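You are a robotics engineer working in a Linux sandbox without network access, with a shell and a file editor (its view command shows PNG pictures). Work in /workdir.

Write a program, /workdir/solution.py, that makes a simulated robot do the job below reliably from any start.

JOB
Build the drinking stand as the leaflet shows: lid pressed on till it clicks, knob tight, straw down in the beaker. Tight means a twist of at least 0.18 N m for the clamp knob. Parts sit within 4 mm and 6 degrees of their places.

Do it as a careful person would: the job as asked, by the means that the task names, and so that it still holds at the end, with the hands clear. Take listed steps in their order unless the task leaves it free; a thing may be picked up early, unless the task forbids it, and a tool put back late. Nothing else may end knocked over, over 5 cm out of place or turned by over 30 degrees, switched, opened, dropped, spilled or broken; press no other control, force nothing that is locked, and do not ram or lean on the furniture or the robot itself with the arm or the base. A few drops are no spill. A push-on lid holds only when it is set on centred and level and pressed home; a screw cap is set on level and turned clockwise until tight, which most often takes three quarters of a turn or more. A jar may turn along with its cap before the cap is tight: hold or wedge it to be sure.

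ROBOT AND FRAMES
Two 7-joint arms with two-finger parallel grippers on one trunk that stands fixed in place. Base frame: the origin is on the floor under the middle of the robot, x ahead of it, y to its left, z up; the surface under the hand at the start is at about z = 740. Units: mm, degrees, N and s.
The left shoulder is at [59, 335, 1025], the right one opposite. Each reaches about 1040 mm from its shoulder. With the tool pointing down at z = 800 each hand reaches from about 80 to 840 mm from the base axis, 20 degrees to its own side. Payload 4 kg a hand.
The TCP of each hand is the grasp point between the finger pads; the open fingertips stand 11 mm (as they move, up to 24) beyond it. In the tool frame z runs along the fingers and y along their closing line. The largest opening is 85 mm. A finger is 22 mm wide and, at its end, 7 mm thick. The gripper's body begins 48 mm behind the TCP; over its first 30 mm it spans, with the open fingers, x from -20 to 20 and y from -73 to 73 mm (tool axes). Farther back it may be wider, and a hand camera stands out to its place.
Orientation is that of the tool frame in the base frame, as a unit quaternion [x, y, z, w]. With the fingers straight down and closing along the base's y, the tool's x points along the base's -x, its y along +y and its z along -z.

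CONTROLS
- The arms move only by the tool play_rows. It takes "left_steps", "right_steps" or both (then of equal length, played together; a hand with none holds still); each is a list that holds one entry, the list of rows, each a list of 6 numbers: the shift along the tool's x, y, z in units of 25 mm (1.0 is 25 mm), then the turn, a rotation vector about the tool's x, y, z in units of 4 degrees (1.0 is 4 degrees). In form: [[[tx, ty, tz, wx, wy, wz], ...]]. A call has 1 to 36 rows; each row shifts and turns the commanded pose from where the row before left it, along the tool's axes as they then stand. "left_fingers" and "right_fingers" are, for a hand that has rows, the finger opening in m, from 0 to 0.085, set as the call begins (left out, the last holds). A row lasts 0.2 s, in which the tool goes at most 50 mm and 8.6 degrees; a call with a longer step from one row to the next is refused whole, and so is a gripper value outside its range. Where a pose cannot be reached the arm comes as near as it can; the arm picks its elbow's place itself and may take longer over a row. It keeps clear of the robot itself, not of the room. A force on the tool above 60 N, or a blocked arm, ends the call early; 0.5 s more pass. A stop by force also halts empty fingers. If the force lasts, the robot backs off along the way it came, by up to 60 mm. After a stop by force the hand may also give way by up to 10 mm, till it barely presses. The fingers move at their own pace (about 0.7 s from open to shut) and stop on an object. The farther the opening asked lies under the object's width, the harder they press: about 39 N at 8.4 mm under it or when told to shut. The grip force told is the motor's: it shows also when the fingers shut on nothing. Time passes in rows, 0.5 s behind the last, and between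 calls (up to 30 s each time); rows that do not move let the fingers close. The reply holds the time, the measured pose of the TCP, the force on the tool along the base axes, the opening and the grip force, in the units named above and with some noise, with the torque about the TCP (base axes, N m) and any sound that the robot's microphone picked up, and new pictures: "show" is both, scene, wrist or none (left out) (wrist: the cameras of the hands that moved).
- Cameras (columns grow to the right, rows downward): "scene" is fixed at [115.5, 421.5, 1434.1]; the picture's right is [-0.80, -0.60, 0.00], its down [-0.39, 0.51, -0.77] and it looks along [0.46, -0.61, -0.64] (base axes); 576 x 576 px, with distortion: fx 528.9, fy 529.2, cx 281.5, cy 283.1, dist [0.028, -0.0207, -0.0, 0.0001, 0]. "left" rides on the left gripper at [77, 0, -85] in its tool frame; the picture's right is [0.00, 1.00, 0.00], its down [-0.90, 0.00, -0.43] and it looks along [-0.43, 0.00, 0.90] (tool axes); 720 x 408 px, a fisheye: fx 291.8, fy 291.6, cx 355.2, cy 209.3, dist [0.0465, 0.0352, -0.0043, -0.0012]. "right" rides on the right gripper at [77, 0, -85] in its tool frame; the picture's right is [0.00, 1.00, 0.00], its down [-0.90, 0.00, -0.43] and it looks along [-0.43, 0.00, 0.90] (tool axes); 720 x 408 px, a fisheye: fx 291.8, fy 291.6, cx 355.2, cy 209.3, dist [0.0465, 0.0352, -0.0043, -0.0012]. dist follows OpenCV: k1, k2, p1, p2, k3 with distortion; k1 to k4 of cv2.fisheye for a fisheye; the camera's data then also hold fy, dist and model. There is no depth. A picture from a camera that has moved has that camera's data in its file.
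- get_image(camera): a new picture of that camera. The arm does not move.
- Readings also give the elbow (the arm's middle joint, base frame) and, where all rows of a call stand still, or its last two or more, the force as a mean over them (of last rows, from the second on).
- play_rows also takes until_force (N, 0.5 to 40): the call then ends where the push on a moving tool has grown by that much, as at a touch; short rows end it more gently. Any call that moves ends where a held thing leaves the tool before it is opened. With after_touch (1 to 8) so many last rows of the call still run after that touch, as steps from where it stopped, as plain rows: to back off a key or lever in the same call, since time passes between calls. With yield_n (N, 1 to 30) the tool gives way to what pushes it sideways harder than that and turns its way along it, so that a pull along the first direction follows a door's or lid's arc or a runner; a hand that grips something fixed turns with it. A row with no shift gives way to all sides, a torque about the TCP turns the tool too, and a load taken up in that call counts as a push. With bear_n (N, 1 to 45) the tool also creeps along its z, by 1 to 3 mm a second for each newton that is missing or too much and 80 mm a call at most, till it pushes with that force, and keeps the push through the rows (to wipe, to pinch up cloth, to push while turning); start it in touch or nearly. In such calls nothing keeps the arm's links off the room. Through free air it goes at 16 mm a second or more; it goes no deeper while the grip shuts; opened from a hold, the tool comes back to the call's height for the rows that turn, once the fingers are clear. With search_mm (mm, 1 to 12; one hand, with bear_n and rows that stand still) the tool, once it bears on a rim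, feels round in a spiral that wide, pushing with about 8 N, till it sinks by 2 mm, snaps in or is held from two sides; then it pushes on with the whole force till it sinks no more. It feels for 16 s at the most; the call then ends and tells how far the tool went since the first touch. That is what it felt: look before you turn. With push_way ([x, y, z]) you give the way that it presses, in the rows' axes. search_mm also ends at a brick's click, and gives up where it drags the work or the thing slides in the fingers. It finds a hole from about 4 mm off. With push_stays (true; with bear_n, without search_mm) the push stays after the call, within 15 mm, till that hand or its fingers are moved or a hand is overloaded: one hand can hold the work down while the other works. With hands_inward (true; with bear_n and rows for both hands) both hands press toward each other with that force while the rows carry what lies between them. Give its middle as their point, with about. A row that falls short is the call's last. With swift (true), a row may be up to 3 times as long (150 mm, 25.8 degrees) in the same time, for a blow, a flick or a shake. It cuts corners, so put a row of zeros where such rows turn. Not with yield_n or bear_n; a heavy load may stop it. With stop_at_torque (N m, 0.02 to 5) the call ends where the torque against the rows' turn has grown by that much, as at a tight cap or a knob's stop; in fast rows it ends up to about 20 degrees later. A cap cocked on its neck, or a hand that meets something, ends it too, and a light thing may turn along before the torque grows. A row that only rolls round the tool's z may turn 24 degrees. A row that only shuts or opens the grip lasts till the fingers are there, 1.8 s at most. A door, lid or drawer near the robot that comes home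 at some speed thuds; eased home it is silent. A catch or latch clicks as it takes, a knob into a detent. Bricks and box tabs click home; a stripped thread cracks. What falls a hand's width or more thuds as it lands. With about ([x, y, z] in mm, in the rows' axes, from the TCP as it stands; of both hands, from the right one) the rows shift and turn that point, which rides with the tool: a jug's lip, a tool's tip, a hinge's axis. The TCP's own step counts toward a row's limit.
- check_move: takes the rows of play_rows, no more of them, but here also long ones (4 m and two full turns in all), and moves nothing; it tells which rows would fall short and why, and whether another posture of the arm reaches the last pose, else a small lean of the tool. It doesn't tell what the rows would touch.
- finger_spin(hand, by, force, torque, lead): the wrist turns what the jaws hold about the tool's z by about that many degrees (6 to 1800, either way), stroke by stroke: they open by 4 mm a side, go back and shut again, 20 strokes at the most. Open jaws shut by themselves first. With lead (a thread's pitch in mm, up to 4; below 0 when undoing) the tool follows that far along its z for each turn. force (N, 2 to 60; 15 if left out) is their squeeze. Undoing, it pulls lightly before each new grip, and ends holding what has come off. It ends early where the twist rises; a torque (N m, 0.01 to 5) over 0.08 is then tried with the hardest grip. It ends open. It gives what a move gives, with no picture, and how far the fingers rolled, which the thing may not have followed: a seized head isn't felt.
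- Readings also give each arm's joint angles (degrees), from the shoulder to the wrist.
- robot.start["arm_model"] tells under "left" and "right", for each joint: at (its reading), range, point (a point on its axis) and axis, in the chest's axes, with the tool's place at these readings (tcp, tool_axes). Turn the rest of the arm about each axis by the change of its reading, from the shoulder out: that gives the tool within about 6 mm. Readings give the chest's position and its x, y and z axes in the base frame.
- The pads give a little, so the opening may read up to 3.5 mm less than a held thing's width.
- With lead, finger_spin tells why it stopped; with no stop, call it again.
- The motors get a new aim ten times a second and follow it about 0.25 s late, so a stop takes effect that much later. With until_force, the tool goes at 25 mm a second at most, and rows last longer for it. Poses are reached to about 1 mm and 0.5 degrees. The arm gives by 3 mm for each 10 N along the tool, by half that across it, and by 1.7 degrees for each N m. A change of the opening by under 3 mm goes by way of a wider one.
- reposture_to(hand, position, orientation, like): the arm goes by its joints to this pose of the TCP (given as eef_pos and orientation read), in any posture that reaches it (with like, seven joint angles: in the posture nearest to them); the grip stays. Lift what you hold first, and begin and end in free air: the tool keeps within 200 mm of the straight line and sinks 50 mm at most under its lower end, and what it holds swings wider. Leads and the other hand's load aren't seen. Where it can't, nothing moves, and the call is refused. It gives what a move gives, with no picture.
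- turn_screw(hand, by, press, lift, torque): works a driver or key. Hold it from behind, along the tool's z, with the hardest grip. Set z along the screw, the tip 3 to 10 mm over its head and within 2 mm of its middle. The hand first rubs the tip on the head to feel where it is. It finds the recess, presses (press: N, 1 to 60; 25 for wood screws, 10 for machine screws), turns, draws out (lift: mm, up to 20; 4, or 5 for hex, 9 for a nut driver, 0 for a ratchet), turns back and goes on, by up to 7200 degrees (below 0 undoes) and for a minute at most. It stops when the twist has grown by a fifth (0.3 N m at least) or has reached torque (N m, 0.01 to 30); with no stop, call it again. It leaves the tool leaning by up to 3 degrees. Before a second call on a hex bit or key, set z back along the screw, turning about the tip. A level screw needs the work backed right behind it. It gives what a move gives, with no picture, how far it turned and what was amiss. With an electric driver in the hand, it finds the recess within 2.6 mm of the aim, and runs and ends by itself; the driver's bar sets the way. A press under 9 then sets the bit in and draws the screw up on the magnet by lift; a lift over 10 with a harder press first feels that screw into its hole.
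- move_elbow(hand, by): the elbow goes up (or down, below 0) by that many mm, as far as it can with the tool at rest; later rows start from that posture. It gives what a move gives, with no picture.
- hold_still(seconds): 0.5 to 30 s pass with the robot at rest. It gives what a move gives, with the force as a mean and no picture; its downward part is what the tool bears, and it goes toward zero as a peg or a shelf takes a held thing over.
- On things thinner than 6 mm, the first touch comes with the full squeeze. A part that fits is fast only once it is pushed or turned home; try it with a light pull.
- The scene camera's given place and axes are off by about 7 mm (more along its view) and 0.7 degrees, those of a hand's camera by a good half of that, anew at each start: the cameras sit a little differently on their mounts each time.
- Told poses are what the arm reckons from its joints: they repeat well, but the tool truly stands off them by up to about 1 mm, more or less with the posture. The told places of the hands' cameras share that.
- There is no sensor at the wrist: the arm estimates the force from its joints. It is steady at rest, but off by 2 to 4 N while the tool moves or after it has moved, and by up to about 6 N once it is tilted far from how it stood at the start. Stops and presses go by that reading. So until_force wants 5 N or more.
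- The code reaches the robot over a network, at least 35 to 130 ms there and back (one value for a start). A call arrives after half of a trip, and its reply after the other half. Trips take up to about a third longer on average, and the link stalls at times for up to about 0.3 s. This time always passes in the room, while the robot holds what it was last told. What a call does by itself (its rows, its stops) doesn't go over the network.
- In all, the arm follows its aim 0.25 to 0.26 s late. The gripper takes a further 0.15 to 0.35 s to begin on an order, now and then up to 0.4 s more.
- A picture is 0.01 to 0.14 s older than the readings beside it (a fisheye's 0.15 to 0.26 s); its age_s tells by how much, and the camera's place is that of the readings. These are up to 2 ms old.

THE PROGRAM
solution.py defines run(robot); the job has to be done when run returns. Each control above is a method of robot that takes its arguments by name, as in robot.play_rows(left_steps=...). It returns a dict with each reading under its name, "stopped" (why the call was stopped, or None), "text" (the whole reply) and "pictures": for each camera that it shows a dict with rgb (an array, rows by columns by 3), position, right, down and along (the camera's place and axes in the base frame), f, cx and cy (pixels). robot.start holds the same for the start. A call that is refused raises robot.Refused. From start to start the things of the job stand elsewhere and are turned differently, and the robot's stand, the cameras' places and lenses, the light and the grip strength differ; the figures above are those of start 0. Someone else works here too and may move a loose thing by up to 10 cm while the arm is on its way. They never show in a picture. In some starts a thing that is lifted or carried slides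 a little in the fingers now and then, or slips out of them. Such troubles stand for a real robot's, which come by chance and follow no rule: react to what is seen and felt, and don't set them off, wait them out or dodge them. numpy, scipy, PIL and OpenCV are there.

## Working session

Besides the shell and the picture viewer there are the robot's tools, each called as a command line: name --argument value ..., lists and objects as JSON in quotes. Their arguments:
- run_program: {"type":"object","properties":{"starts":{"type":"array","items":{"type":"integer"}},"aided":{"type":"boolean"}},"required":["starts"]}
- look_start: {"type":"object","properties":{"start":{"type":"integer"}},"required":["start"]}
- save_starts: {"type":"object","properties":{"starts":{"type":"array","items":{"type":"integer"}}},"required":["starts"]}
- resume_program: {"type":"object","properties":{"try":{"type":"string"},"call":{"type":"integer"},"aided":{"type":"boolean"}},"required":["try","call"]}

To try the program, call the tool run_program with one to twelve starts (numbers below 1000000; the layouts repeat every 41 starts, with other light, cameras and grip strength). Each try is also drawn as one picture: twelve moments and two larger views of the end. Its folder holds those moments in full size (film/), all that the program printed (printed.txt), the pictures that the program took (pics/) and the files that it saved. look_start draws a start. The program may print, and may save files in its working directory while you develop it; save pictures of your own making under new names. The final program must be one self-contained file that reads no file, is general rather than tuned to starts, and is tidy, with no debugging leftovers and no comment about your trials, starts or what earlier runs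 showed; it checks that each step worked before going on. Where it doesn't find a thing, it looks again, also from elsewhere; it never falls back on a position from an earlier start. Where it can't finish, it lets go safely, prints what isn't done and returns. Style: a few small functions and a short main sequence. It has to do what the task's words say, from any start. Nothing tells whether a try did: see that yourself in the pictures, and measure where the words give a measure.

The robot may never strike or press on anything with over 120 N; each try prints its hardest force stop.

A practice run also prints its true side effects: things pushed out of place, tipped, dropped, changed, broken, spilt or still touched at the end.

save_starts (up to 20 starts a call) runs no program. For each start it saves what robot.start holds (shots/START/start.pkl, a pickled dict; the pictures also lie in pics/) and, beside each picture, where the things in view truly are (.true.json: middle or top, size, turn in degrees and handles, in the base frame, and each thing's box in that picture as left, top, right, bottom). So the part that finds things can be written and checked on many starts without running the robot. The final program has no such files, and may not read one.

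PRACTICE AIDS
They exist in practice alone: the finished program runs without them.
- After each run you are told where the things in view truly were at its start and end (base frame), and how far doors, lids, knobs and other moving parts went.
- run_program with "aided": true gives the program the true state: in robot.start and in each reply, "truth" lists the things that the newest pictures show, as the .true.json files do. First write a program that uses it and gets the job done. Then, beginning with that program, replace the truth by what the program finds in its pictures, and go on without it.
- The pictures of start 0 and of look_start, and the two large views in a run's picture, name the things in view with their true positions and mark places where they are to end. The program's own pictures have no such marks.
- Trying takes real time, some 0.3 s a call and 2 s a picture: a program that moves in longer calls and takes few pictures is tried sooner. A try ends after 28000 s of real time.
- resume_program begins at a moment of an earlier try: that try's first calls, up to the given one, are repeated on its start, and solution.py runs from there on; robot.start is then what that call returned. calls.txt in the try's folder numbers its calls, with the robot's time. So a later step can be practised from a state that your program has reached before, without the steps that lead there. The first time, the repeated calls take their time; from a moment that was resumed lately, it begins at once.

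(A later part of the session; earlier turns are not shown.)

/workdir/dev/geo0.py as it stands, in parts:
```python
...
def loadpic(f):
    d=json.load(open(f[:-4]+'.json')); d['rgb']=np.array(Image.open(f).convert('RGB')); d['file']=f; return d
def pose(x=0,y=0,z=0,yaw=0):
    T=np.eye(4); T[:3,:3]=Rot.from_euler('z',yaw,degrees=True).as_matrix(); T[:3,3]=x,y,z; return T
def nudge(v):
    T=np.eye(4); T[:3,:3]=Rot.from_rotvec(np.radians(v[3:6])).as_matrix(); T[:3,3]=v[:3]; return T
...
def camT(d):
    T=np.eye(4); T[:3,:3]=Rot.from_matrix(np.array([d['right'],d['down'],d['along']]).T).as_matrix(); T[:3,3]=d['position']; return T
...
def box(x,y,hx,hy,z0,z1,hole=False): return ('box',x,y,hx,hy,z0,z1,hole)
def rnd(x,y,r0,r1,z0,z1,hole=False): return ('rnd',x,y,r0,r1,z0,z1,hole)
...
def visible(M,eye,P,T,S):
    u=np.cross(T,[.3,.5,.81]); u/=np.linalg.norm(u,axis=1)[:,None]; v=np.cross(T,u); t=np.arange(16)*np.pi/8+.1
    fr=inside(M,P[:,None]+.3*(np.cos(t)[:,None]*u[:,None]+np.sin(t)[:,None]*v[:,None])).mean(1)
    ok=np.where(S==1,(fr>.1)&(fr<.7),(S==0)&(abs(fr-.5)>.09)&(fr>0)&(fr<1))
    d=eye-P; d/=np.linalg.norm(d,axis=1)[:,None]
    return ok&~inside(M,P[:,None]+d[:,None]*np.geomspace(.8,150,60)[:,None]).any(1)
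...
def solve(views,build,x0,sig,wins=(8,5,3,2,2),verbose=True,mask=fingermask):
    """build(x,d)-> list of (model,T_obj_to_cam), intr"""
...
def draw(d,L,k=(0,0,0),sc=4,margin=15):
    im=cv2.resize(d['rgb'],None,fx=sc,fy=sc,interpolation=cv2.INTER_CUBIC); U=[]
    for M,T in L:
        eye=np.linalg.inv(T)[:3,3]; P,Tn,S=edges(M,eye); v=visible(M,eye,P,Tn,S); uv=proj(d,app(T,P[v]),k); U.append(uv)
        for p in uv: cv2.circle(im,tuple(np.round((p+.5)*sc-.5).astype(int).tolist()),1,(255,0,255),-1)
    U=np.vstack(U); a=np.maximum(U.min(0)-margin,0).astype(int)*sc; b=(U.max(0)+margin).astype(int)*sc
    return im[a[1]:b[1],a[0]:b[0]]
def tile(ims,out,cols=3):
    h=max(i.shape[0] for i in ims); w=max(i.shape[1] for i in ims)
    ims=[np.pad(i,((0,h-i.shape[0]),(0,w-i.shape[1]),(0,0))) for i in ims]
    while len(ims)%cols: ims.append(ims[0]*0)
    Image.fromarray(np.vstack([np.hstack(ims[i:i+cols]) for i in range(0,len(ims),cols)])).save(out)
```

run_program --starts '[1]' --aided true

```text
start 1: the program ran to its end; ended at 266 s after 203 calls; force stops 0; side effects: none; picture: runs/005_start1/film.png
truly, at the start (base frame, mm): square post middle [509.0, -208.0, 831.0], turned -75.0 degrees; beaker ring middle [404.0, 115.0, 748.0], turned -4.0 degrees; spacer tube middle [535.0, 92.0, 790.0], turned -117.0 degrees; slim beaker middle [659.0, 229.0, 796.0], turned 79.0 degrees; straw guide middle [649.0, 4.0, 748.0], turned 63.0 degrees; steel straw middle [526.0, -274.0, 857.0], turned -75.0 degrees; beaker lid middle [397.0, 222.0, 752.0], turned 66.0 degrees; clamp knob middle [341.0, -200.0, 752.0], turned 67.0 degrees; parts block middle [517.0, -237.0, 755.0], turned -75.0 degrees; stand base middle [510.0, -40.0, 759.0],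 turned -90.0 degrees; leaflet middle [819.0, -7.0, 873.0], turned -91.0 degrees
truly, at the end (base frame, mm): square post middle [509.0, -208.0, 831.0], turned -75.0 degrees; beaker ring middle [404.0, 115.0, 748.0], turned -4.0 degrees; spacer tube middle [535.0, 92.0, 790.0], turned -117.0 degrees; slim beaker middle [659.0, 229.0, 796.0], turned 79.0 degrees; straw guide middle [649.0, 4.0, 748.0], turned 63.0 degrees; steel straw middle [526.0, -274.0, 857.0], turned -75.0 degrees; beaker lid middle [397.0, 222.0, 752.0], turned 66.0 degrees; clamp knob middle [341.0, -200.0, 752.0], turned 67.0 degrees; parts block middle [517.0, -237.0, 755.0], turned -75.0 degrees; stand base middle [510.0, -40.0, 759.0], turned -90.0 degrees; leaflet middle [819.0, -7.0, 873.0], turned -91.0 degrees
. -200.  790.] err [ 6.8 -0.9  0.8] [  2.9   3.5 -18.9] None [-8.1, 67.3, -86.0, 144.9, 88.8, 82.9, 24.4] [0.9, -0.3, 0.2] 238.9
view [ 317.8 -200.9  790.8] [ -0.46 -16.29 -19.29] [1.3, -0.8, 0.9] [0.28, 0.33, 0.0] [-8.1, 67.3, -86.0, 144.9, 88.8, 82.9, 24.3] 240.4
right go [ 341. -200. 1000.] err [-0.6 -0.4 -0.8] [0.  0.1 0. ] None [-27.7, 58.4, -116.6, 110.7, 50.5, 99.8, 85.9] [0.1, -1.1, -1.4] 242.6
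right go [ 509. -208. 1020.] err [0.6 0.  1. ] [ 0.  -0.2 -0.3] None [-24.8, 51.6, -91.0, 81.2, 52.1, 96.1, 45.9] [-1.1, -1.1, -0.2] 245.4
right go [ 524.5 -266.  1000. ] err [ 0.2 -0.4 -0.4] [ 0.3 -0.1 -0. ] None [-32.2, 54.6, -91.9, 83.1, 54.8, 95.2, 51.8] [0.0, -1.1, 0.3] 246.5
view [ 524.4 -266.3  999.6] [  0.25   0.12 -75.05] [-0.1, -0.1, 0.4] [0.11, 0.02, -0.08] [-32.2, 54.5, -91.8, 83.2, 54.8, 95.2, 51.7] 247.9
right go [ 509. -208. 1000.] err [0.2 0.  0.3] [-0.6 -0.2 -0. ] None [-24.7, 53.1, -90.3, 83.8, 53.7, 94.4, 44.5] [1.0, -1.7, 0.1] 249.1
view [ 509.3 -207.6 1000.4] [ -0.12  -0.37 -75.05] [0.9, -1.2, -0.2] [0.36, 0.22, -0.02] [-24.8, 53.2, -90.4, 83.7, 53.7, 94.3, 44.6] 250.6
right go [ 509. -208.  940.] err [ 0.   0.2 -0.7] [-0.   0.3 -0. ] None [-25.2, 57.7, -87.6, 90.1, 57.5, 88.1, 41.5] [0.0, -1.3, 0.8] 251.8
view [ 509.  -207.9  939.7] [ -0.12   0.12 -75.05] [-0.8, -1.6, 0.2] [0.37, 0.01, 0.11] [-25.2, 57.7, -87.6, 90.1, 57.5, 88.1, 41.5] 253.2
right go [ 503.8 -188.7  935. ] err [-0.5 -0.4 -0.1] [0.3 0.  0.4] None [-23.2, 57.5, -86.9, 90.9, 57.4, 86.6, 39.5] [0.1, -1.5, 0.4] 254.3
view [ 503.3 -189.1  934.9] [  0.12   0.12 -74.63] [-0.1, -2.0, 0.5] [0.32, 0.23, 0.07] [-23.1, 57.5, -86.8, 90.8, 57.4, 86.7, 39.5] 255.8
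right go [ 491.7 -198.   935. ] err [-0.3  0.3  0.1] [0.3 0.1 0.2] None [-24.6, 63.0, -95.5, 93.6, 62.6, 93.1, 79.1] [1.2, -0.5, -1.0] 257.9
view [ 491.7 -197.9  935.2] [  0.12   0.12 -30.02] [0.9, -0.2, -1.5] [0.1, 0.23, 0.2] [-24.6, 63.0, -95.4, 93.5, 62.6, 93.1, 79.0] 259.4
right go [ 496.1 -159.7  900. ] err [0.2 0.3 0.4] [-0.  -0.2 -0.2] None [-3.0, 56.8, -73.6, 90.1, 64.9, 94.2, 26.1] [1.0, -1.4, -0.9] 261.8
view [ 496.3 -159.6  900.4] [-12.86 -17.19 -74.1 ] [0.7, -1.4, -0.9] [0.2, 0.2, -0.05] [-3.1, 56.8, -73.7, 90.2, 64.9, 94.1, 26.2] 263.2
right go [ 493.5 -150.   840. ] err [-0.3  0.4 -0.7] [-0.3  0.   0. ] None [-0.4, 62.2, -69.9, 92.6, 69.0, 89.9, 21.4] [0.4, -0.9, 0.2] 264.4
view [ 493.2 -150.2  839. ] [-13.25 -17.21 -74.15] [-0.2, -1.3, 0.2] [0.33, -0.03, -0.06] [-0.6, 62.2, -69.9, 92.8, 69.1, 89.8, 21.4] 265.9
```

```bash
cd /workdir; head -75 runs/005_start1/printed.txt | cut -c1-190
```

```text
left go [ 400.  450. 1100.] err [-0.7  0.  -0.5] [-0.1 -0.1  0. ] None [-75.5, 34.8, -97.5, 88.2, 34.6, 95.7, 160.4] [-0.5, -0.1, -0.7] 2.2
right go [ 550.    0. 1000.] err [ 0.3 -0.3  0.8] [ 0.1 -0.1 -0.1] None [18.6, 46.1, -38.5, 53.4, 26.7, 87.7, 131.3] [0.0, 0.3, -1.1] 4.9
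hold [ 550.3   -0.3 1000.5] [ 0.11  0.   -0.11] [-0.3, 0.3, -1.2] [0.01, -0.07, 0.01] [18.6, 46.1, -38.5, 53.4, 26.7, 87.7, 131.3] 6.0
hold [ 550.3   -0.3 1000.6] [ 0.11  0.   -0.11] [-0.3, -0.1, -1.0] [0.06, -0.06, 0.03] [18.6, 46.1, -38.5, 53.4, 26.7, 87.7, 131.3] 7.1
hold [ 550.2   -0.3 1000.6] [ 0.11  0.   -0.11] [0.2, -0.1, -1.3] [0.07, 0.01, 0.01] [18.6, 46.1, -38.5, 53.4, 26.7, 87.7, 131.3] 8.3
zero [549.2   0.2 999.4] [ 0.11  0.   -0.11] [0.8, -1.1, 0.3] [0.36, 0.11, 0.07] [18.6, 46.1, -38.5, 53.7, 26.7, 87.5, 131.1] 9.9
zero [549.3   0.2 999.7] [ 0.11  0.   -0.11] [0.6, -1.2, -0.3] [0.35, 0.11, 0.09] [18.6, 46.0, -38.5, 53.7, 26.7, 87.5, 131.1] 10.7
zero [549.3   0.1 999.6] [ 0.11  0.   -0.11] [0.7, -1.1, 0.0] [0.35, 0.14, 0.06] [18.6, 46.0, -38.5, 53.7, 26.7, 87.5, 131.1] 11.6
+y.5 [549.8   0.9 999.6] [ 0.11  0.   -0.11] [0.3, -1.2, -0.8] [0.28, 0.15, 0.11] [18.8, 46.2, -38.5, 53.4, 26.7, 87.6, 131.1] 12.4
+y.5 [549.8   0.8 999.6] [ 0.11  0.   -0.11] [0.1, -1.2, -0.7] [0.31, 0.14, 0.1] [18.7, 46.2, -38.5, 53.4, 26.7, 87.6, 131.1] 13.3
+y.5 [549.8   0.8 999.7] [ 0.11  0.   -0.11] [0.2, -1.1, -0.8] [0.31, 0.08, 0.07] [18.7, 46.2, -38.5, 53.4, 26.7, 87.6, 131.1] 14.1
+y.5 [549.5   2.3 999.7] [ 0.11  0.   -0.11] [0.5, -2.3, -0.7] [0.49, 0.1, 0.07] [18.9, 46.3, -38.5, 53.2, 26.7, 87.7, 131.0] 14.9
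+y.5 [ 549.6    2.3 1000. ] [ 0.11  0.   -0.11] [1.0, -2.0, -1.3] [0.43, 0.16, 0.04] [18.9, 46.2, -38.5, 53.2, 26.7, 87.7, 131.1] 15.8
+y.5 [550.1   3.2 999.9] [ 0.11  0.   -0.11] [1.0, -3.1, -0.1] [0.58, 0.17, 0.09] [19.1, 46.4, -38.4, 52.9, 26.7, 87.9, 131.1] 16.6
-y.5 [549.9   3.  999.9] [ 0.11  0.   -0.11] [1.5, -2.9, 0.4] [0.63, 0.14, 0.08] [19.1, 46.4, -38.4, 53.0, 26.7, 87.8, 131.1] 17.5
-y.5 [ 549.7    2.1 1000.2] [ 0.11  0.   -0.11] [0.9, -2.8, 0.1] [0.59, 0.17, 0.04] [18.9, 46.2, -38.5, 53.2, 26.7, 87.7, 131.1] 18.3
-y.5 [ 549.6    2.1 1000.1] [ 0.11  0.   -0.11] [1.0, -2.4, 0.3] [0.54, 0.19, 0.02] [18.9, 46.2, -38.5, 53.2, 26.7, 87.7, 131.1] 19.1
-y.5 [549.9   0.6 999.9] [ 0.11  0.   -0.11] [1.2, -1.9, 0.9] [0.43, 0.09, -0.01] [18.7, 46.2, -38.5, 53.4, 26.7, 87.6, 131.2] 20.0
-y.5 [550.    0.6 999.9] [ 0.11  0.   -0.11] [1.2, -2.2, 0.9] [0.46, 0.11, 0.02] [18.8, 46.2, -38.5, 53.3, 26.7, 87.6, 131.2] 20.8
-y.5 [ 549.6    0.2 1000. ] [ 0.11  0.   -0.11] [1.3, -1.2, -0.7] [0.36, 0.15, -0.01] [18.6, 46.0, -38.5, 53.6, 26.6, 87.5, 131.1] 21.7
+x.5 [ 550.3   -0.6 1000.3] [ 0.11  0.   -0.11] [1.1, -0.4, -0.3] [0.16, 0.17, 0.03] [18.6, 46.1, -38.5, 53.5, 26.7, 87.6, 131.3] 22.5
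+x.5 [551.    0.6 999.9] [ 0.11  0.   -0.11] [1.0, -1.5, -0.5] [0.37, 0.22, 0.05] [18.7, 46.3, -38.5, 53.2, 26.7, 87.7, 131.3] 23.3
+x.5 [ 550.9    0.5 1000. ] [ 0.11  0.   -0.11] [1.3, -1.9, 0.0] [0.4, 0.25, 0.07] [18.7, 46.2, -38.5, 53.2, 26.7, 87.7, 131.3] 24.2
+x.5 [ 551.7    0.  1000. ] [ 0.11  0.   -0.11] [1.6, -0.7, 0.5] [0.19, 0.26, -0.01] [18.7, 46.3, -38.4, 53.0, 26.7, 87.8, 131.4] 25.0
-x.5 [ 551.6    0.  1000. ] [ 0.11  0.   -0.11] [1.8, -0.4, 0.6] [0.15, 0.26, -0.03] [18.7, 46.3, -38.4, 53.0, 26.7, 87.8, 131.4] 25.8
-x.5 [ 550.7    0.6 1000. ] [ 0.11  0.   -0.11] [2.1, -0.8, 0.1] [0.11, 0.35, -0.01] [18.7, 46.2, -38.5, 53.2, 26.7, 87.7, 131.3] 26.7
-x.5 [ 550.8    0.5 1000. ] [ 0.11  0.   -0.11] [1.7, -0.1, 0.4] [0.08, 0.25, 0.0] [18.7, 46.2, -38.5, 53.2, 26.7, 87.7, 131.3] 27.6
-x.5 [ 549.5   -0.1 1000.2] [ 0.11 -0.11 -0.11] [0.9, -0.8, -0.3] [0.12, 0.18, -0.01] [18.6, 46.0, -38.5, 53.6, 26.6, 87.5, 131.1] 28.4
-z20 [550.    0.2 979.6] [ 0.11  0.   -0.11] [0.6, -1.4, 1.1] [0.33, 0.21, 0.06] [18.2, 46.7, -38.3, 56.3, 26.9, 84.5, 130.5] 29.9
-z20 [549.8   0.  959.9] [ 0.    0.   -0.11] [1.6, -0.6, 1.0] [0.08, 0.25, 0.07] [17.8, 47.4, -38.1, 58.9, 27.3, 81.5, 129.8] 31.4
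-z20 [550.   -0.3 939.6] [ 0.    0.   -0.23] [2.0, -0.9, 1.8] [0.12, 0.3, 0.03] [17.4, 48.2, -37.8, 61.3, 27.7, 78.6, 129.2] 32.8
-z20 [550.    0.4 919.7] [ 0.11  0.   -0.11] [0.4, -0.5, 1.0] [0.09, 0.16, 0.06] [17.3, 49.2, -37.4, 63.4, 28.3, 75.8, 128.5] 34.3
-z20 [549.6  -0.1 899.5] [ 0.    0.   -0.11] [0.5, 0.0, 1.0] [0.1, 0.13, 0.0] [17.2, 50.2, -37.0, 65.3, 28.8, 73.1, 127.9] 35.7
-z20 [549.7  -0.3 879.4] [ 0.    0.   -0.11] [0.5, -1.7, 0.6] [0.34, -0.01, 0.03] [17.1, 51.4, -36.5, 66.9, 29.5, 70.5, 127.3] 37.2
up [ 549.9   -0.2 1005.3] [ 0.11 -0.11 -0.11] [2.0, -0.3, -0.5] [0.12, 0.37, -0.06] [18.8, 45.8, -38.3, 52.9, 26.4, 88.2, 131.5] 38.8
-z40 uf [549.5  -0.  965.1] [ 0.11  0.   -0.11] [1.4, -0.7, -0.3] [0.11, 0.18, 0.23] [17.9, 47.1, -37.9, 58.4, 27.0, 82.2, 130.1] 41.0
-z40 uf [549.9  -0.1 924.9] [ 0.    0.   -0.11] [0.4, -1.1, 1.3] [0.18, 0.06, 0.14] [17.4, 48.8, -37.3, 62.8, 27.9, 76.5, 128.8] 43.3
-z40 uf [549.9  -0.4 884.7] [ 0.    0.   -0.11] [1.4, -1.1, 1.1] [0.32, 0.27, 0.09] [17.2, 51.0, -36.4, 66.5, 29.1, 71.1, 127.5] 45.5
clock: 45.5
left_eef_pos: [399.6, 449.7, 1099.4]
left_orientation: [0.0, 1.0, 0.0, 0.0]
left_wrist_force: [-1.5, 1.0, -1.0]
left_ft_torque: [-0.14, -0.16, -0.15]
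left_opening: 85.0
left_grip_force: 0.0
left_joint angles: [-75.4, 34.8, -97.4, 88.2, 34.6, 95.7, 160.3]
left_elbow: [107.0, 559.8, 1374.0]
right_eef_pos: [549.9, -0.4, 884.7]
right_orientation: [0.001, 1.0, 0.0, 0.0]
right_wrist_force: [1.4, -1.1, 1.1]
right_ft_torque: [0.32, 0.27, 0.09]
right_opening: 85.0
right_grip_force: 0.1
right_joint angles: [17.2, 51.0, -36.4, 66.5, 29.1, 71.1, 127.5]
right_elbow: [372.0, -240.0, 1293.1]
right joints allow a turn about the tool's z of: [350.0, -60.0]
chest position: [-0.0, -0.1, 1024.8]
chest axes: [[1.0, 0.0, 0.0], [0.0, 1.0, 0.0], [0.0, 0.0, 1.0]]
right go [560. -20. 880.] err [-0.9  0.7 -0.1] [0.1 0.  0.1] None [14.8, 51.0, -36.5, 67.7, 29.3, 70.2, 129.5] [0.9, -1.5, 0.5] 46.4
view [559.4 -19.6 880.1] [0. 0. 0.] [1.4, -0.8, 0.2] [0.12, 0.2, 0.07] [14.9, 50.9, -36.5, 67.6, 29.3, 70.2, 129.4] 47.9
right go [545.4  15.4 880. ] err [0.6 0.2 0.8] [0.2 0.2 0.3] None [15.5, 54.7, -45.9, 65.0, 37.3, 74.2, 167.3] [1.6, -1.6, -0.5] 50.1
view [546.1  15.4 880.7] [ 0.12  0.   45.18] [0.9, -2.0, 0.1] [0.36, 0.16, 0.18] [15.5, 54.7, -45.8, 65.1, 37.3, 74.1, 167.2] 51.5
right go [510. -20. 880.] err [-0.5 -0.2  0. ] [-0.2 -0.1  0.1] None [15.1, 46.0, -36.8, 78.3, 28.6, 65.0, 124.6] [1.5, -0.7, -0.9] 53.7
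view [509.6 -19.9 879.5] [-0.23  0.    0.34] [1.3, -0.9, -0.9] [0.12, 0.2, 0.09] [15.1, 46.1, -36.8, 78.2, 28.6, 65.1, 124.7] 55.1
right go [531.2 -41.2 880. ] err [0.3 0.1 0.6] [-0.2  0.2 -0.4] None [17.6, 44.3, -25.9, 76.6, 19.9, 63.7, 88.8] [-1.3, 0.2, -0.6] 57.3
view [531.5 -41.2 880.7] [ -0.12   0.   -45.18] [-1.5, -0.3, -0.5] [0.12, 0.0, 0.15] [17.6, 44.3, -25.9, 76.6, 19.9, 63.7, 88.9] 58.7
right go [510. -70. 880.] err [-0.5  0.1 -0.3] [ 0.2  0.  -0.2] None [20.8, 38.5, -15.2, 85.1, 11.0, 57.8, 51.1] [1.3, -0.9, 0.4] 60.9
view [509.5 -69.9 879.6] [  0.13   0.13 -90.08] [1.3, -1.0, -0.1] [0.24, 0.18, 0.14] [20.8, 38.5, -15.3, 85.1, 11.1, 57.9, 51.2] 62.3
right go [474.6 -55.4 880. ] err [-0.4 -0.2  0.3] [ 0.2 -0.2 -0.2] None [30.9, 34.8, -3.9, 90.5, 2.7, 54.7, 9.2] [1.0, 0.1, 0.3] 64.5
view [474.3 -55.5 880.4] [   0.15   -0.   -135.08] [1.7, -0.5, 0.2] [0.12, 0.17, 0.11] [30.8, 34.8, -3.9, 90.4, 2.7, 54.7, 9.3] 66.0
right go [460. -20. 880.] err [ 0.8 -0.2 -0.3] [-0.1  0.1 -0.3] None [42.3, 35.9, 7.7, 88.5, -5.4, 56.1, -33.3] [1.2, -1.5, 0.3] 68.2
view [460.5 -19.9 880.1] [  0.   0. 180.] [0.9, -0.9, -1.0] [0.12, 0.21, -0.08] [42.3, 35.8, 7.6, 88.5, -5.4, 56.1, -33.2] 69.6
right go [510. -20. 940.] err [ 0.  -0.5 -1.4] [-0.2  0.3  0.2] None [25.9, 38.3, -15.7, 73.3, 10.2, 70.0, 48.3] [-0.3, -1.8, -0.2] 73.0
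view [510.  -20.5 939.1] [ -0.25  -0.   -90.  ] [0.6, -1.0, -0.9] [0.08, 0.14, -0.02] [25.9, 38.2, -15.6, 73.3, 10.2, 70.0, 48.2] 74.4
right go [560. -20. 960.] err [ 0.   0.2 -0.3] [ 0.3 -0.1 -0.1] None [15.9, 46.5, -36.2, 60.0, 25.7, 80.4, 132.7] [-0.5, -0.7, -0.4] 77.7
```

```bash
cd /workdir; sed -i 's/fr=inside(M,P\[:,None\]+.3\*/fr=inside(M,P[:,None]+.25*/' dev/geo0.py; cat > dev/m1.py <<'E'
import sys; sys.path.insert(0,'dev')
from geo0 import *
np.set_printoptions(suppress=True,linewidth=200)
fs=sorted(glob.glob('runs/005_start1/pics/*.png'))[3:]
D=[loadpic(f) for f in fs]; print(len(D))
views=D[:18]
def base(p): return [box(0,0,85+p[7],60+p[7],0,10+p[0]),box(-50+p[1],0,14+p[2],14+p[2],10+p[0],38+p[8]),box(-50+p[1],0,8.5+p[3],8.5+p[3],12,38+p[8],True),rnd(28+p[4],0,33+p[5],33+p[5],10.35+p[6],10.7+p[6])]
def build(x,d):
    c=x[:9] if 'left' in d['file'] else x[9:18]
    C=np.linalg.inv(camT(d)@nudge(c))
    return [(base(x[21:30]),C@pose(510+x[18],-40+x[19],740,-90+x[20]))],c[6:9]
for ks in (.001,2):
  x=solve(views,build,np.zeros(30),np.array([5,5,5,1,1,1,ks,ks,ks]*2+[2,2,2]+[3]*6+[1,1,1]),wins=(12,8,5,3,2,2))
  for a,b in ((0,9),(9,18),(18,21),(21,30)): print(x[a:b].round(2))
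  np.save(f'dev/x1_{ks}.npy',x)
  for d in views:
    def b2(y,d):
        L,k=build(x,d); return [(L[0][0],L[0][1]@nudge(y))],k
    print(d['file'][-13:],solve([d],b2,np.zeros(6),np.array([3,3,3,.01,.01,1]),wins=(2,2),verbose=False).round(2))
E
time python3 dev/m1.py
```

```text
49
12 9029 med 0.508
8 8934 med 0.469
5 8951 med 0.419
3 8842 med 0.39
2 8786 med 0.359
2 8798 med 0.333
[-1.47 -0.39  1.67  0.37  0.13  0.17  0.    0.   -0.  ]
[-0.08 -1.97 -6.19  0.05  0.17 -0.25  0.    0.   -0.  ]
[ 0.48 -0.26 -0.04]
[-3.27  0.03  0.01  0.04 -0.06 -0.13  0.06 -0.16 -1.22]
049_right.png [ 0.29  0.29 -0.34  0.    0.   -0.05]
053_right.png [ 0.18  0.07 -0.2  -0.    0.   -0.13]
056_right.png [ 0.47  0.04 -0.2   0.    0.   -0.06]
060_right.png [ 0.32  0.27 -0.07  0.    0.   -0.09]
064_right.png [ 0.17  0.32  0.    0.   -0.   -0.07]
067_right.png [ 0.1   0.23 -0.31  0.   -0.   -0.08]
071_right.png [ 0.22  0.38  0.01 -0.    0.   -0.06]
075_right.png [-0.17  0.2  -0.    0.   -0.   -0.11]
078_right.png [ 0.14  0.03  0.03 -0.    0.   -0.06]
/086_left.png [-0.08 -0.55  0.18 -0.    0.    0.24]
/090_left.png [-0.08 -1.02  0.11 -0.    0.    0.2 ]
/093_left.png [-0.09 -0.5   0.25  0.    0.    0.27]
/097_left.png [-0.19 -0.27  0.13  0.    0.    0.25]
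/100_left.png [-0.5   0.13  0.09  0.    0.    0.17]
/104_left.png [-0.93 -0.12 -0.03  0.    0.    0.23]
/107_left.png [-1.48 -0.59  0.07 -0.   -0.    0.2 ]
/111_left.png [-0.66 -0.    0.37 -0.    0.    0.18]
/115_left.png [-0.05 -0.64  0.49 -0.    0.    0.14]
12 9029 med 0.505
8 8932 med 0.465
5 8948 med 0.416
3 8852 med 0.388
2 8779 med 0.347
2 8760 med 0.312
[-1.43 -0.6  -0.39  0.8   0.34  0.19  0.93  1.19 -2.5 ]
[-0.04 -1.75 -7.41  0.08  0.18 -0.28  0.5   0.07  0.1 ]
[ 0.52 -0.25 -0.02]
[-3.14  0.04  0.04  0.01 -0.01 -0.12  0.04 -0.21 -1.23]
049_right.png [ 0.27  0.25 -0.25  0.    0.   -0.04]
053_right.png [ 0.18  0.04 -0.11 -0.    0.   -0.11]
056_right.png [ 0.44  0.04 -0.24  0.    0.   -0.04]
060_right.png [ 0.29  0.25 -0.03  0.    0.   -0.08]
064_right.png [ 0.15  0.3   0.07  0.    0.   -0.06]
067_right.png [ 0.08  0.2  -0.25  0.    0.   -0.08]
071_right.png [ 0.2   0.35  0.09 -0.    0.   -0.06]
075_right.png [-0.11  0.18 -0.25  0.   -0.   -0.1 ]
078_right.png [ 0.14  0.1  -0.18 -0.    0.   -0.05]
/086_left.png [-0.08 -0.63  0.26  0.    0.    0.28]
/090_left.png [-0.12 -1.1   0.19 -0.    0.    0.23]
/093_left.png [-0.09 -0.51  0.12 -0.    0.    0.28]
/097_left.png [-0.14 -0.31  0.21  0.    0.    0.26]
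/100_left.png [-0.44  0.13  0.26  0.    0.    0.17]
/104_left.png [-0.91 -0.09  0.11  0.    0.    0.2 ]
/107_left.png [-1.53 -0.59  0.2  -0.   -0.    0.17]
/111_left.png [-0.86  0.01  0.07 -0.    0.    0.16]
/115_left.png [-0.01 -0.35  0.1  -0.    0.    0.17]
real	0m21.096s
user	0m23.362s
sys	0m0.252s
```

```bash
cd /workdir; cat > dev/m2.py <<'E'
import sys; sys.path.insert(0,'dev')
from geo0 import *
np.set_printoptions(suppress=True,linewidth=200)
fs=sorted(glob.glob('runs/005_start1/pics/*.png'))[3:]
D=[loadpic(f) for f in fs]
X=np.load('dev/x1_0.001.npy')
ims=[]
def go(name,views,model,p0,T,ps=2,show=(1,2),sc=4):
    p0=np.array(p0,float); n=len(p0)
    def build(x,d):
        c=X[:9] if 'left' in d['file'] else X[9:18]
        i=[v is d for v in views].index(True)
        C=np.linalg.inv(camT(d)@nudge(c))
        return [(model(x[:n]),C@pose(*x[n+3+3*i:n+6+3*i])@T@pose(x[n],x[n+1],0,x[n+2]))],c[6:9]
    x=solve(views,build,np.r_[p0,np.zeros(3+3*len(views))],np.r_[np.ones(n)*ps,3,3,3,[.1,.1,.05]*len(views)],wins=(8,5,3,2,2),verbose=False)
    print(name,x[:n].round(2),x[n:n+3].round(2))
    for i in show: ims.append(draw(views[i],*build(x,views[i]),sc=sc))
go('ring',D[18:22],lambda p:[box(0,0,p[0],p[0],0,p[1]),box(29,0,17,p[2],p[3],p[4]),rnd(p[5],0,p[6],p[6],0,p[7]),rnd(p[5],0,p[8],p[8],0,p[7],True),box(0,0,p[9],p[9],0,p[1],True)],[14.5,16,6,1,15,78,34.5,15,29.5,9],pose(404,115,740,-4)@pose(-49),show=(2,))
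go('lid',D[22:26],lambda p:[rnd(0,0,p[0],p[0],p[1],p[2]),rnd(0,0,p[3],p[3],p[2],p[4]),rnd(0,0,p[5],p[5],0,p[4],True)],[32,7,11,10,25,5],pose(397,222,740,0),show=(1,))
go('guide',D[26:30],lambda p:[box(0,0,p[0],p[0],0,p[1]),box(42,0,29,p[2],p[3],p[4]),rnd(p[5],0,p[6],p[6],0,p[7]),rnd(p[5],0,p[8],p[8],0,p[7],True),box(0,0,p[9],p[9],0,p[1],True)],[14.5,16,6,1,13,78,10.5,16,5,9],pose(649,4,740,63)@pose(-37),show=(0,1))
go('spacer',D[30:34],lambda p:[box(0,0,p[0],p[0],0,p[1]),box(0,0,p[2],p[2],0,p[1],True)],[12.5,100,9],pose(535,92,740,-117),show=(1,))
go('beaker',D[34:38],lambda p:[rnd(0,0,p[0],p[1],0,p[2]),rnd(0,0,p[0]-2,p[3],4,p[2],True)],[24,29,112,27],pose(659,229,740,0),show=(1,),sc=3)
go('knob',D[38:42],lambda p:[rnd(0,0,p[0],p[0],0,p[1]),rnd(0,0,p[2],p[2],p[1],p[3])],[11,10,16.5,25],pose(341,-200,740,0),show=(3,))
go('post',D[42:49],lambda p:[box(0,0,p[0],p[0],0,p[1]),box(0,0,p[2],p[2],p[3],p[4]),rnd(0,0,p[5],p[5],p[1],p[6])],[8,163,14,25,28,3,173],pose(509,-208,745,-75),show=(2,5))
tile(ims,'pics/m1.png',3)
E
time python3 dev/m2.py
```

```text
ring [14.17 15.22  5.8   1.18 15.03 77.42 33.97 16.04 29.56  8.49] [ 0.69 -0.64  0.31]
lid [32.    9.21  9.2  10.54 23.5   4.19] [ 0.23  0.42 -0.02]
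guide [14.18 14.94  5.73 -0.4  14.23 78.   10.78 15.05  6.81  8.44] [-0.24 -0.68  0.39]
spacer [12.08 99.32  8.42] [ 0.24 -0.19  0.31]
beaker [ 24.9   27.14 112.04  27.  ] [0.23 0.01 0.  ]
knob [12.87 10.61 16.66 23.17] [ 1.17 -0.35  0.04]
post [  7.71 160.33  13.84  23.76  28.95   2.81 170.57] [0.51 0.38 0.01]
real	0m10.948s
user	0m11.313s
sys	0m0.510s
```

View /workdir/pics/m1.png

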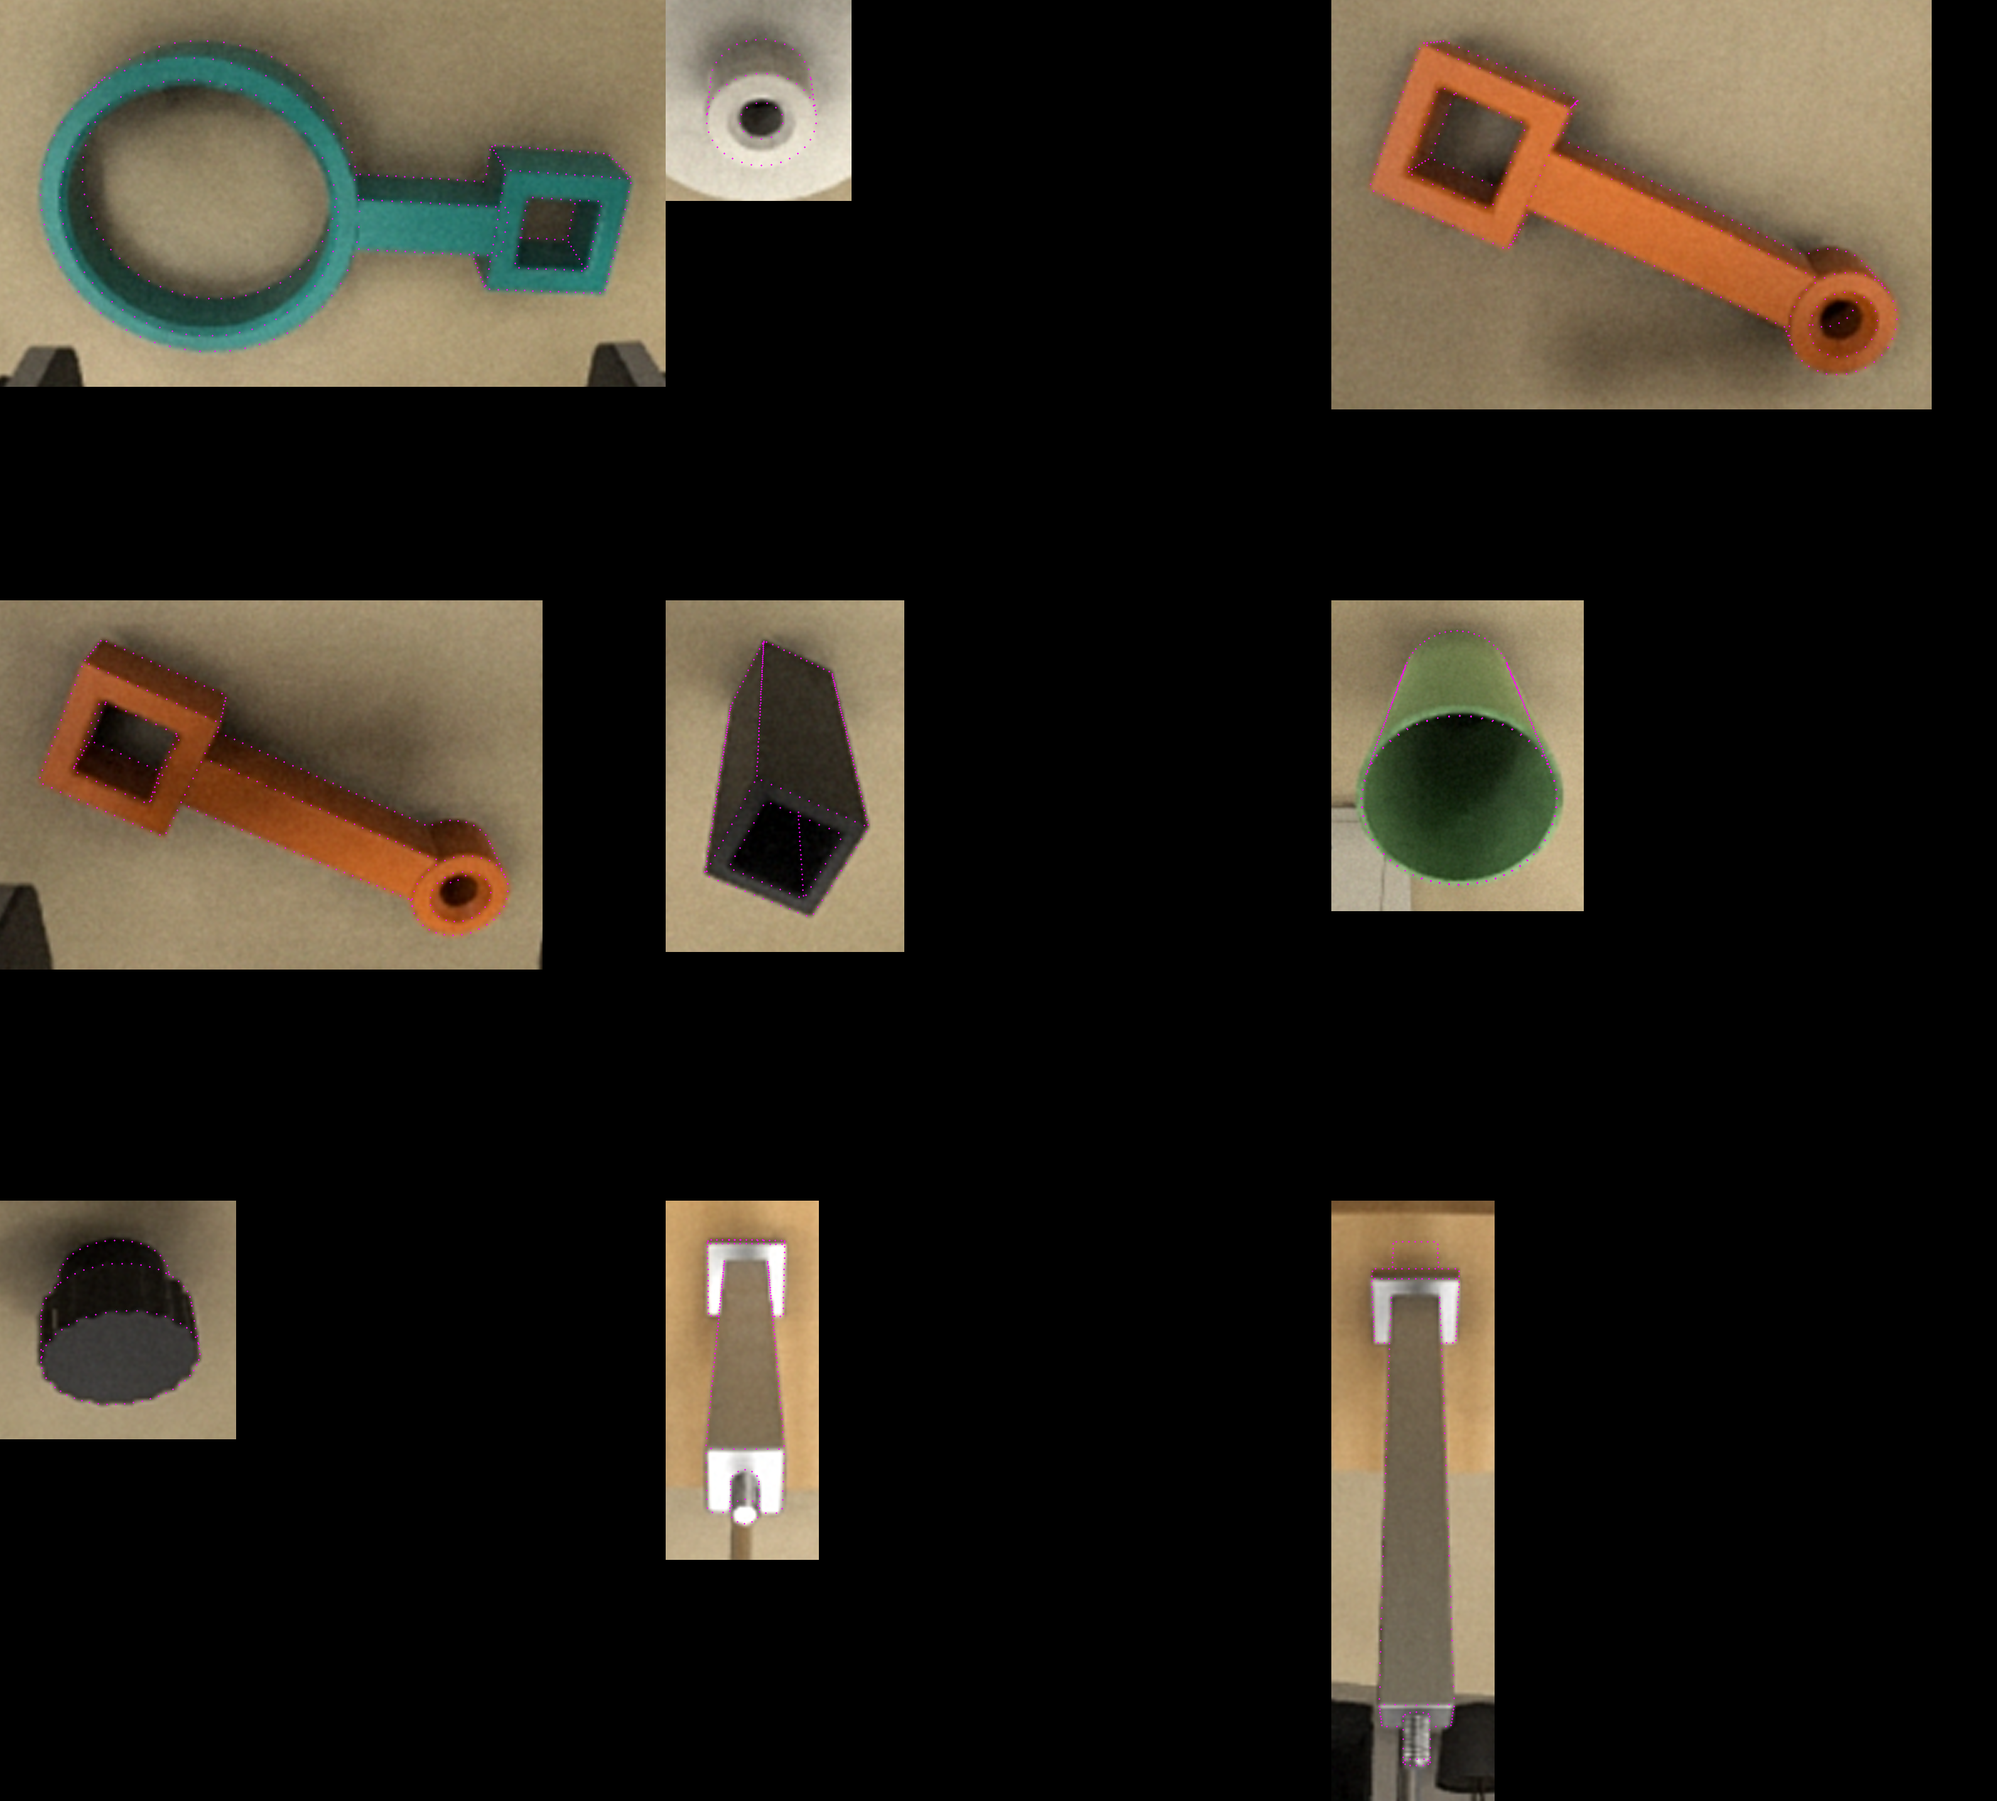

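```bash
cd /workdir; cat > dev/base0.py <<'E'
import numpy as np, cv2
from scipy.spatial.transform import Rotation as Rot
np.set_printoptions(suppress=True,linewidth=200)
def rz(a): return Rot.from_euler('z',a,degrees=True).as_matrix()
def ry(a): return Rot.from_euler('y',a,degrees=True).as_matrix()
def rx(a): return Rot.from_euler('x',a,degrees=True).as_matrix()
DOWN=np.diag([-1.,1.,-1.]); CAM=np.array([77.,0,-85])
def O(yaw,tilt=0): return rz(yaw)@ry(-tilt)@DOWN
class Arm:
    def __init__(s,robot,side):
        s.r=robot; s.side=side; s.last=robot.start; s.cmd=s.pose()
    def pose(s):
        return np.array(s.last[s.side+'_eef_pos'],float), Rot.from_quat(s.last[s.side+'_orientation']).as_matrix()
    def rows(s,p,R,step=40,turn=7):
        p0,R0=s.cmd; rv=Rot.from_matrix(R0.T@R).as_rotvec()
        n=max(1,int(np.ceil(max(np.linalg.norm(p-p0)/step,np.degrees(np.linalg.norm(rv))/turn))))
        out=[]
        for i in range(n):
            Ri=R0@Rot.from_rotvec(rv*i/n).as_matrix()
            out.append([*(Ri.T@(p-p0)/n/25),*(np.degrees(rv)/n/4)])
        return [[float(x) for x in r] for r in out]
    def play(s,rows,fingers=None,**k):
        a={s.side+'_steps':[rows]}
        if fingers is not None: a[s.side+'_fingers']=fingers/1000
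        s.last=s.r.play_rows(**a,**k); return s.last
    def extra(s):
        return [l for l in s.last['text'].split('\n') if not l.startswith(('left_','right_','chest','clock','left joints','right joints'))]
    def show(s,tag=''):
        q,Q=s.pose(); p,R=s.cmd; l=s.last
        print(s.side,tag,q,'err',(q-p).round(1),np.degrees(Rot.from_matrix(Q@R.T).as_rotvec()).round(1),'F',l[s.side+'_wrist_force'],'M',l[s.side+'_ft_torque'],'op',l[s.side+'_opening'],l[s.side+'_grip_force'],l['stopped'] or '',s.extra() or '')
    def go(s,p,R=None,step=40,turn=7,**k):
        R=s.cmd[1] if R is None else R
        p=np.array(p,float); rows=s.rows(p,R,step,turn)
        for i in range(0,len(rows),36):
            s.play(rows[i:i+36],**k)
            if s.last['stopped']: break
        s.cmd=(p,R); s.show('go')
        if s.last['stopped'] or np.linalg.norm(s.pose()[0]-p)>4: s.cmd=s.pose()
        return s.last
    def by(s,d,**k): return s.go(s.cmd[0]+d,**k)
    def grip(s,w):
        s.play([[0]*6]*5,fingers=w); s.show('grip'); return s.last
    def look(s):
        s.last=s.r.hold_still(seconds=.5)
        return s.r.get_image(camera=s.side)
E
cat dev/base0.py > solution.py; cat >> solution.py <<'E'
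def run(robot):
    L=Arm(robot,'left'); R=Arm(robot,'right')
    T={t['name']:t for t in robot.start['truth']}
    R.go([520,-100,1060],O(-125))
    Q=O(-35,60); cam=np.array([520,-100,1130])-rz(-35)@[260,0,0]
    L.go([400,250,1100],O(-35,20)); L.go(cam-Q@CAM,Q); L.look()
    R.grip(14); L.look(); R.go([520,-100,1060],O(-35)); L.look(); R.grip(85); L.look()
    R.go([520,-100,1060],O(-125)); R.go([520,-100,1060],O(-215)); L.look(); R.go([520,-100,1060],O(-125))
    def showit(c,z,yaw,w,d):
        L.go([350,350,1100],O(-35,20))
        R.go([c[0],c[1],1000],O(yaw),fingers=w); R.go([c[0],c[1],z+30]); R.go([c[0],c[1],z],step=10); R.grip(0); R.by([0,0,30],step=10); R.look(); R.go([c[0],c[1],1020])
        Qs=O(0)
        Qs=Rot.from_rotvec(np.radians(75)*(rz(-35)@[0,1,0])).as_matrix()@O(-125)
        R.go([480,-100,1100],O(-125)); R.go([480,-100,1100],Qs)
        tip=R.cmd[0]+R.cmd[1]@d
        Q=O(-35,75); L.go(tip+rz(-35)@[-190,0,-50]-Q@CAM,Q); L.look()
        L.go(tip+rz(-35)@[-135,0,-20]-Q@CAM,Q); L.look()
        L.go([350,350,1100],O(-35,20))
        R.go([480,-100,1100],O(-125)); R.go([c[0],c[1],1020],O(yaw)); R.go([c[0],c[1],z+20]); R.go([c[0],c[1],z-2],step=5,until_force=6); R.grip(w); R.go([c[0],c[1],1020])
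    showit([535,92],825,-27,45,[0,0,85])
    showit(np.array([404,115,0])+rz(-4)@[-20,0,0],760,-4,40,[29,0,20])
    showit([397,222],768,-45,45,[0,0,28])
    showit([341,-200],765,0,55,[0,0,25])
    showit([509,-208],890,-75,40,[0,0,145])
E
sed -i "s/R.go(\[c\[0\],c\[1\],z+20\]); R.go(\[c\[0\],c\[1\],z-2\]/R.go([c[0],c[1],z+35]); R.go([c[0],c[1],z-2]/" solution.py
```

```text
(no output)
```

run_program --starts '[1]' --aided true

```text
start 1: the program ran to its end; ended at 260 s after 139 calls; force stops 0; side effects: none; picture: runs/006_start1/film.png
truly, at the start (base frame, mm): square post middle [509.0, -208.0, 831.0], turned -75.0 degrees; beaker ring middle [404.0, 115.0, 748.0], turned -4.0 degrees; spacer tube middle [535.0, 92.0, 790.0], turned -117.0 degrees; slim beaker middle [659.0, 229.0, 796.0], turned 79.0 degrees; straw guide middle [649.0, 4.0, 748.0], turned 63.0 degrees; steel straw middle [526.0, -274.0, 857.0], turned -75.0 degrees; beaker lid middle [397.0, 222.0, 752.0], turned 66.0 degrees; clamp knob middle [341.0, -200.0, 752.0], turned 67.0 degrees; parts block middle [517.0, -237.0, 755.0], turned -75.0 degrees; stand base middle [510.0, -40.0, 759.0], turned -90.0 degrees; leaflet middle [819.0, -7.0, 873.0], turned -91.0 degrees
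truly, at the end (base frame, mm): square post middle [509.0, -208.0, 831.0], turned -75.0 degrees; beaker ring middle [398.0, 116.0, 748.0], turned -4.0 degrees; spacer tube middle [480.0, 109.0, 752.0], turned 179.0 degrees; slim beaker middle [659.0, 229.0, 796.0], turned 79.0 degrees; straw guide middle [649.0, 4.0, 748.0], turned 63.0 degrees; steel straw middle [526.0, -271.0, 856.0], turned -75.0 degrees; beaker lid middle [396.0, 222.0, 752.0], turned 65.0 degrees; clamp knob middle [341.0, -201.0, 752.0], turned 57.0 degrees; parts block middle [517.0, -237.0, 755.0], turned -75.0 degrees; stand base middle [510.0, -40.0, 759.0], turned -90.0 degrees; leaflet middle [819.0, -7.0, 873.0], turned -91.0 degrees
, 0.16, 0.0] op 40.2 0.1  
right go [ 508.1 -206.7  889.8] err [-0.9  1.3 -0.2] [0.2 0.  0.1] F [-0.2, -0.8, 1.3] M [0.2, -0.04, 0.13] op 40.2 0.1  
right grip [ 508.2 -206.8  890.1] err [-0.8  1.2  0.1] [0.2 0.  0.1] F [0.1, -0.9, 1.2] M [0.19, -0.03, 0.14] op 16.0 27.9  
right go [ 509.1 -208.   920.5] err [0.1 0.  0.5] [0.2 0.  0.1] F [1.1, 0.0, -2.2] M [-0.01, 0.2, 0.13] op 16.0 27.8  
right go [ 509.3 -208.  1018.7] err [ 0.3  0.  -1.3] [0.2 0.  0.1] F [0.8, -1.5, -1.6] M [0.27, 0.2, 0.06] op 16.0 27.8  
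right go [ 479.8 -100.1 1099.9] err [-0.2 -0.1 -0.1] [0.1 0.1 0.3] F [-0.1, -0.6, -1.9] M [0.3, 0.12, 0.0] op 16.0 27.6  
right go [ 480.8 -100.9 1100. ] err [ 0.8 -0.9  0. ] [0.2 0.3 0.1] F [3.9, -0.7, -1.4] M [0.07, 0.09, 0.4] op 16.0 27.8  
left go [ 313.2  147.4 1077.9] err [ 20.  116.6  13.1] [11.8 16.9  0.1] F [0.3, 0.2, -1.8] M [-0.13, 0.11, -0.3] op 85.0 0.0  ['left hand out of reach, approached as far as the arm can: row 6 (row 6: joint 4 at its end (1 is at the shoulder); short by 11.0 mm and 2.0 degrees)']
left go [ 314.9  138.3 1080.8] err [-23.4 139.1 -14. ] [11.6 15.9 -0.2] F [-0.9, 0.0, -0.6] M [0.02, 0.13, -0.15] op 85.0 0.1  ['left hand out of reach, approached as far as the arm can: row 1 (row 1: joint 4 at its end (1 is at the shoulder); short by 28.0 mm and 4.0 degrees)']
left go [ 350.6  349.9 1098.5] err [ 0.6 -0.1 -1.5] [-0.5  0.1 -0.4] F [-0.3, -0.4, -0.6] M [-0.15, 0.14, -0.18] op 85.0 0.1  
right go [ 480.1  -99.8 1100. ] err [0.1 0.2 0. ] [0.5 0.3 0.3] F [0.9, -0.5, 0.1] M [0.22, 0.13, 0.14] op 16.0 28.2  
right go [ 509.6 -207.6 1018.8] err [ 0.6  0.4 -1.2] [ 0.2  0.  -0. ] F [0.0, -0.8, -0.4] M [0.24, 0.04, 0.07] op 16.0 28.3  
right go [ 508.9 -207.8  924.6] err [-0.1  0.2 -0.4] [ 0.2  0.  -0. ] F [-0.2, -1.0, -1.8] M [0.25, 0.1, 0.03] op 16.0 27.5  
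right go [ 509.2 -207.5  890. ] err [0.2 0.5 2. ] [0.1 0.1 0.4] F [0.3, -1.7, 0.8] M [0.25, 0.1, 0.13] op 16.0 27.7 stopped in row 8 (right hand): the force on the tool changed by as much as was asked; the commanded pose now lies on the row's line, as far along as the tool got ["stopped in row 8 (right hand): the force on the tool changed by as much as was asked; the commanded pose now lies on the row's line, as far along as the tool got"]
right grip [ 509.2 -207.5  890. ] err [0. 0. 0.] [0. 0. 0.] F [-0.6, -1.3, 0.3] M [0.24, 0.03, 0.07] op 40.6 0.0  
right go [ 509.2 -208.6 1020.7] err [ 0.2 -0.6  0.7] [ 0.1 -0.1 -0. ] F [1.0, -0.5, -0.5] M [0.07, 0.21, 0.11] op 40.6 0.0
```

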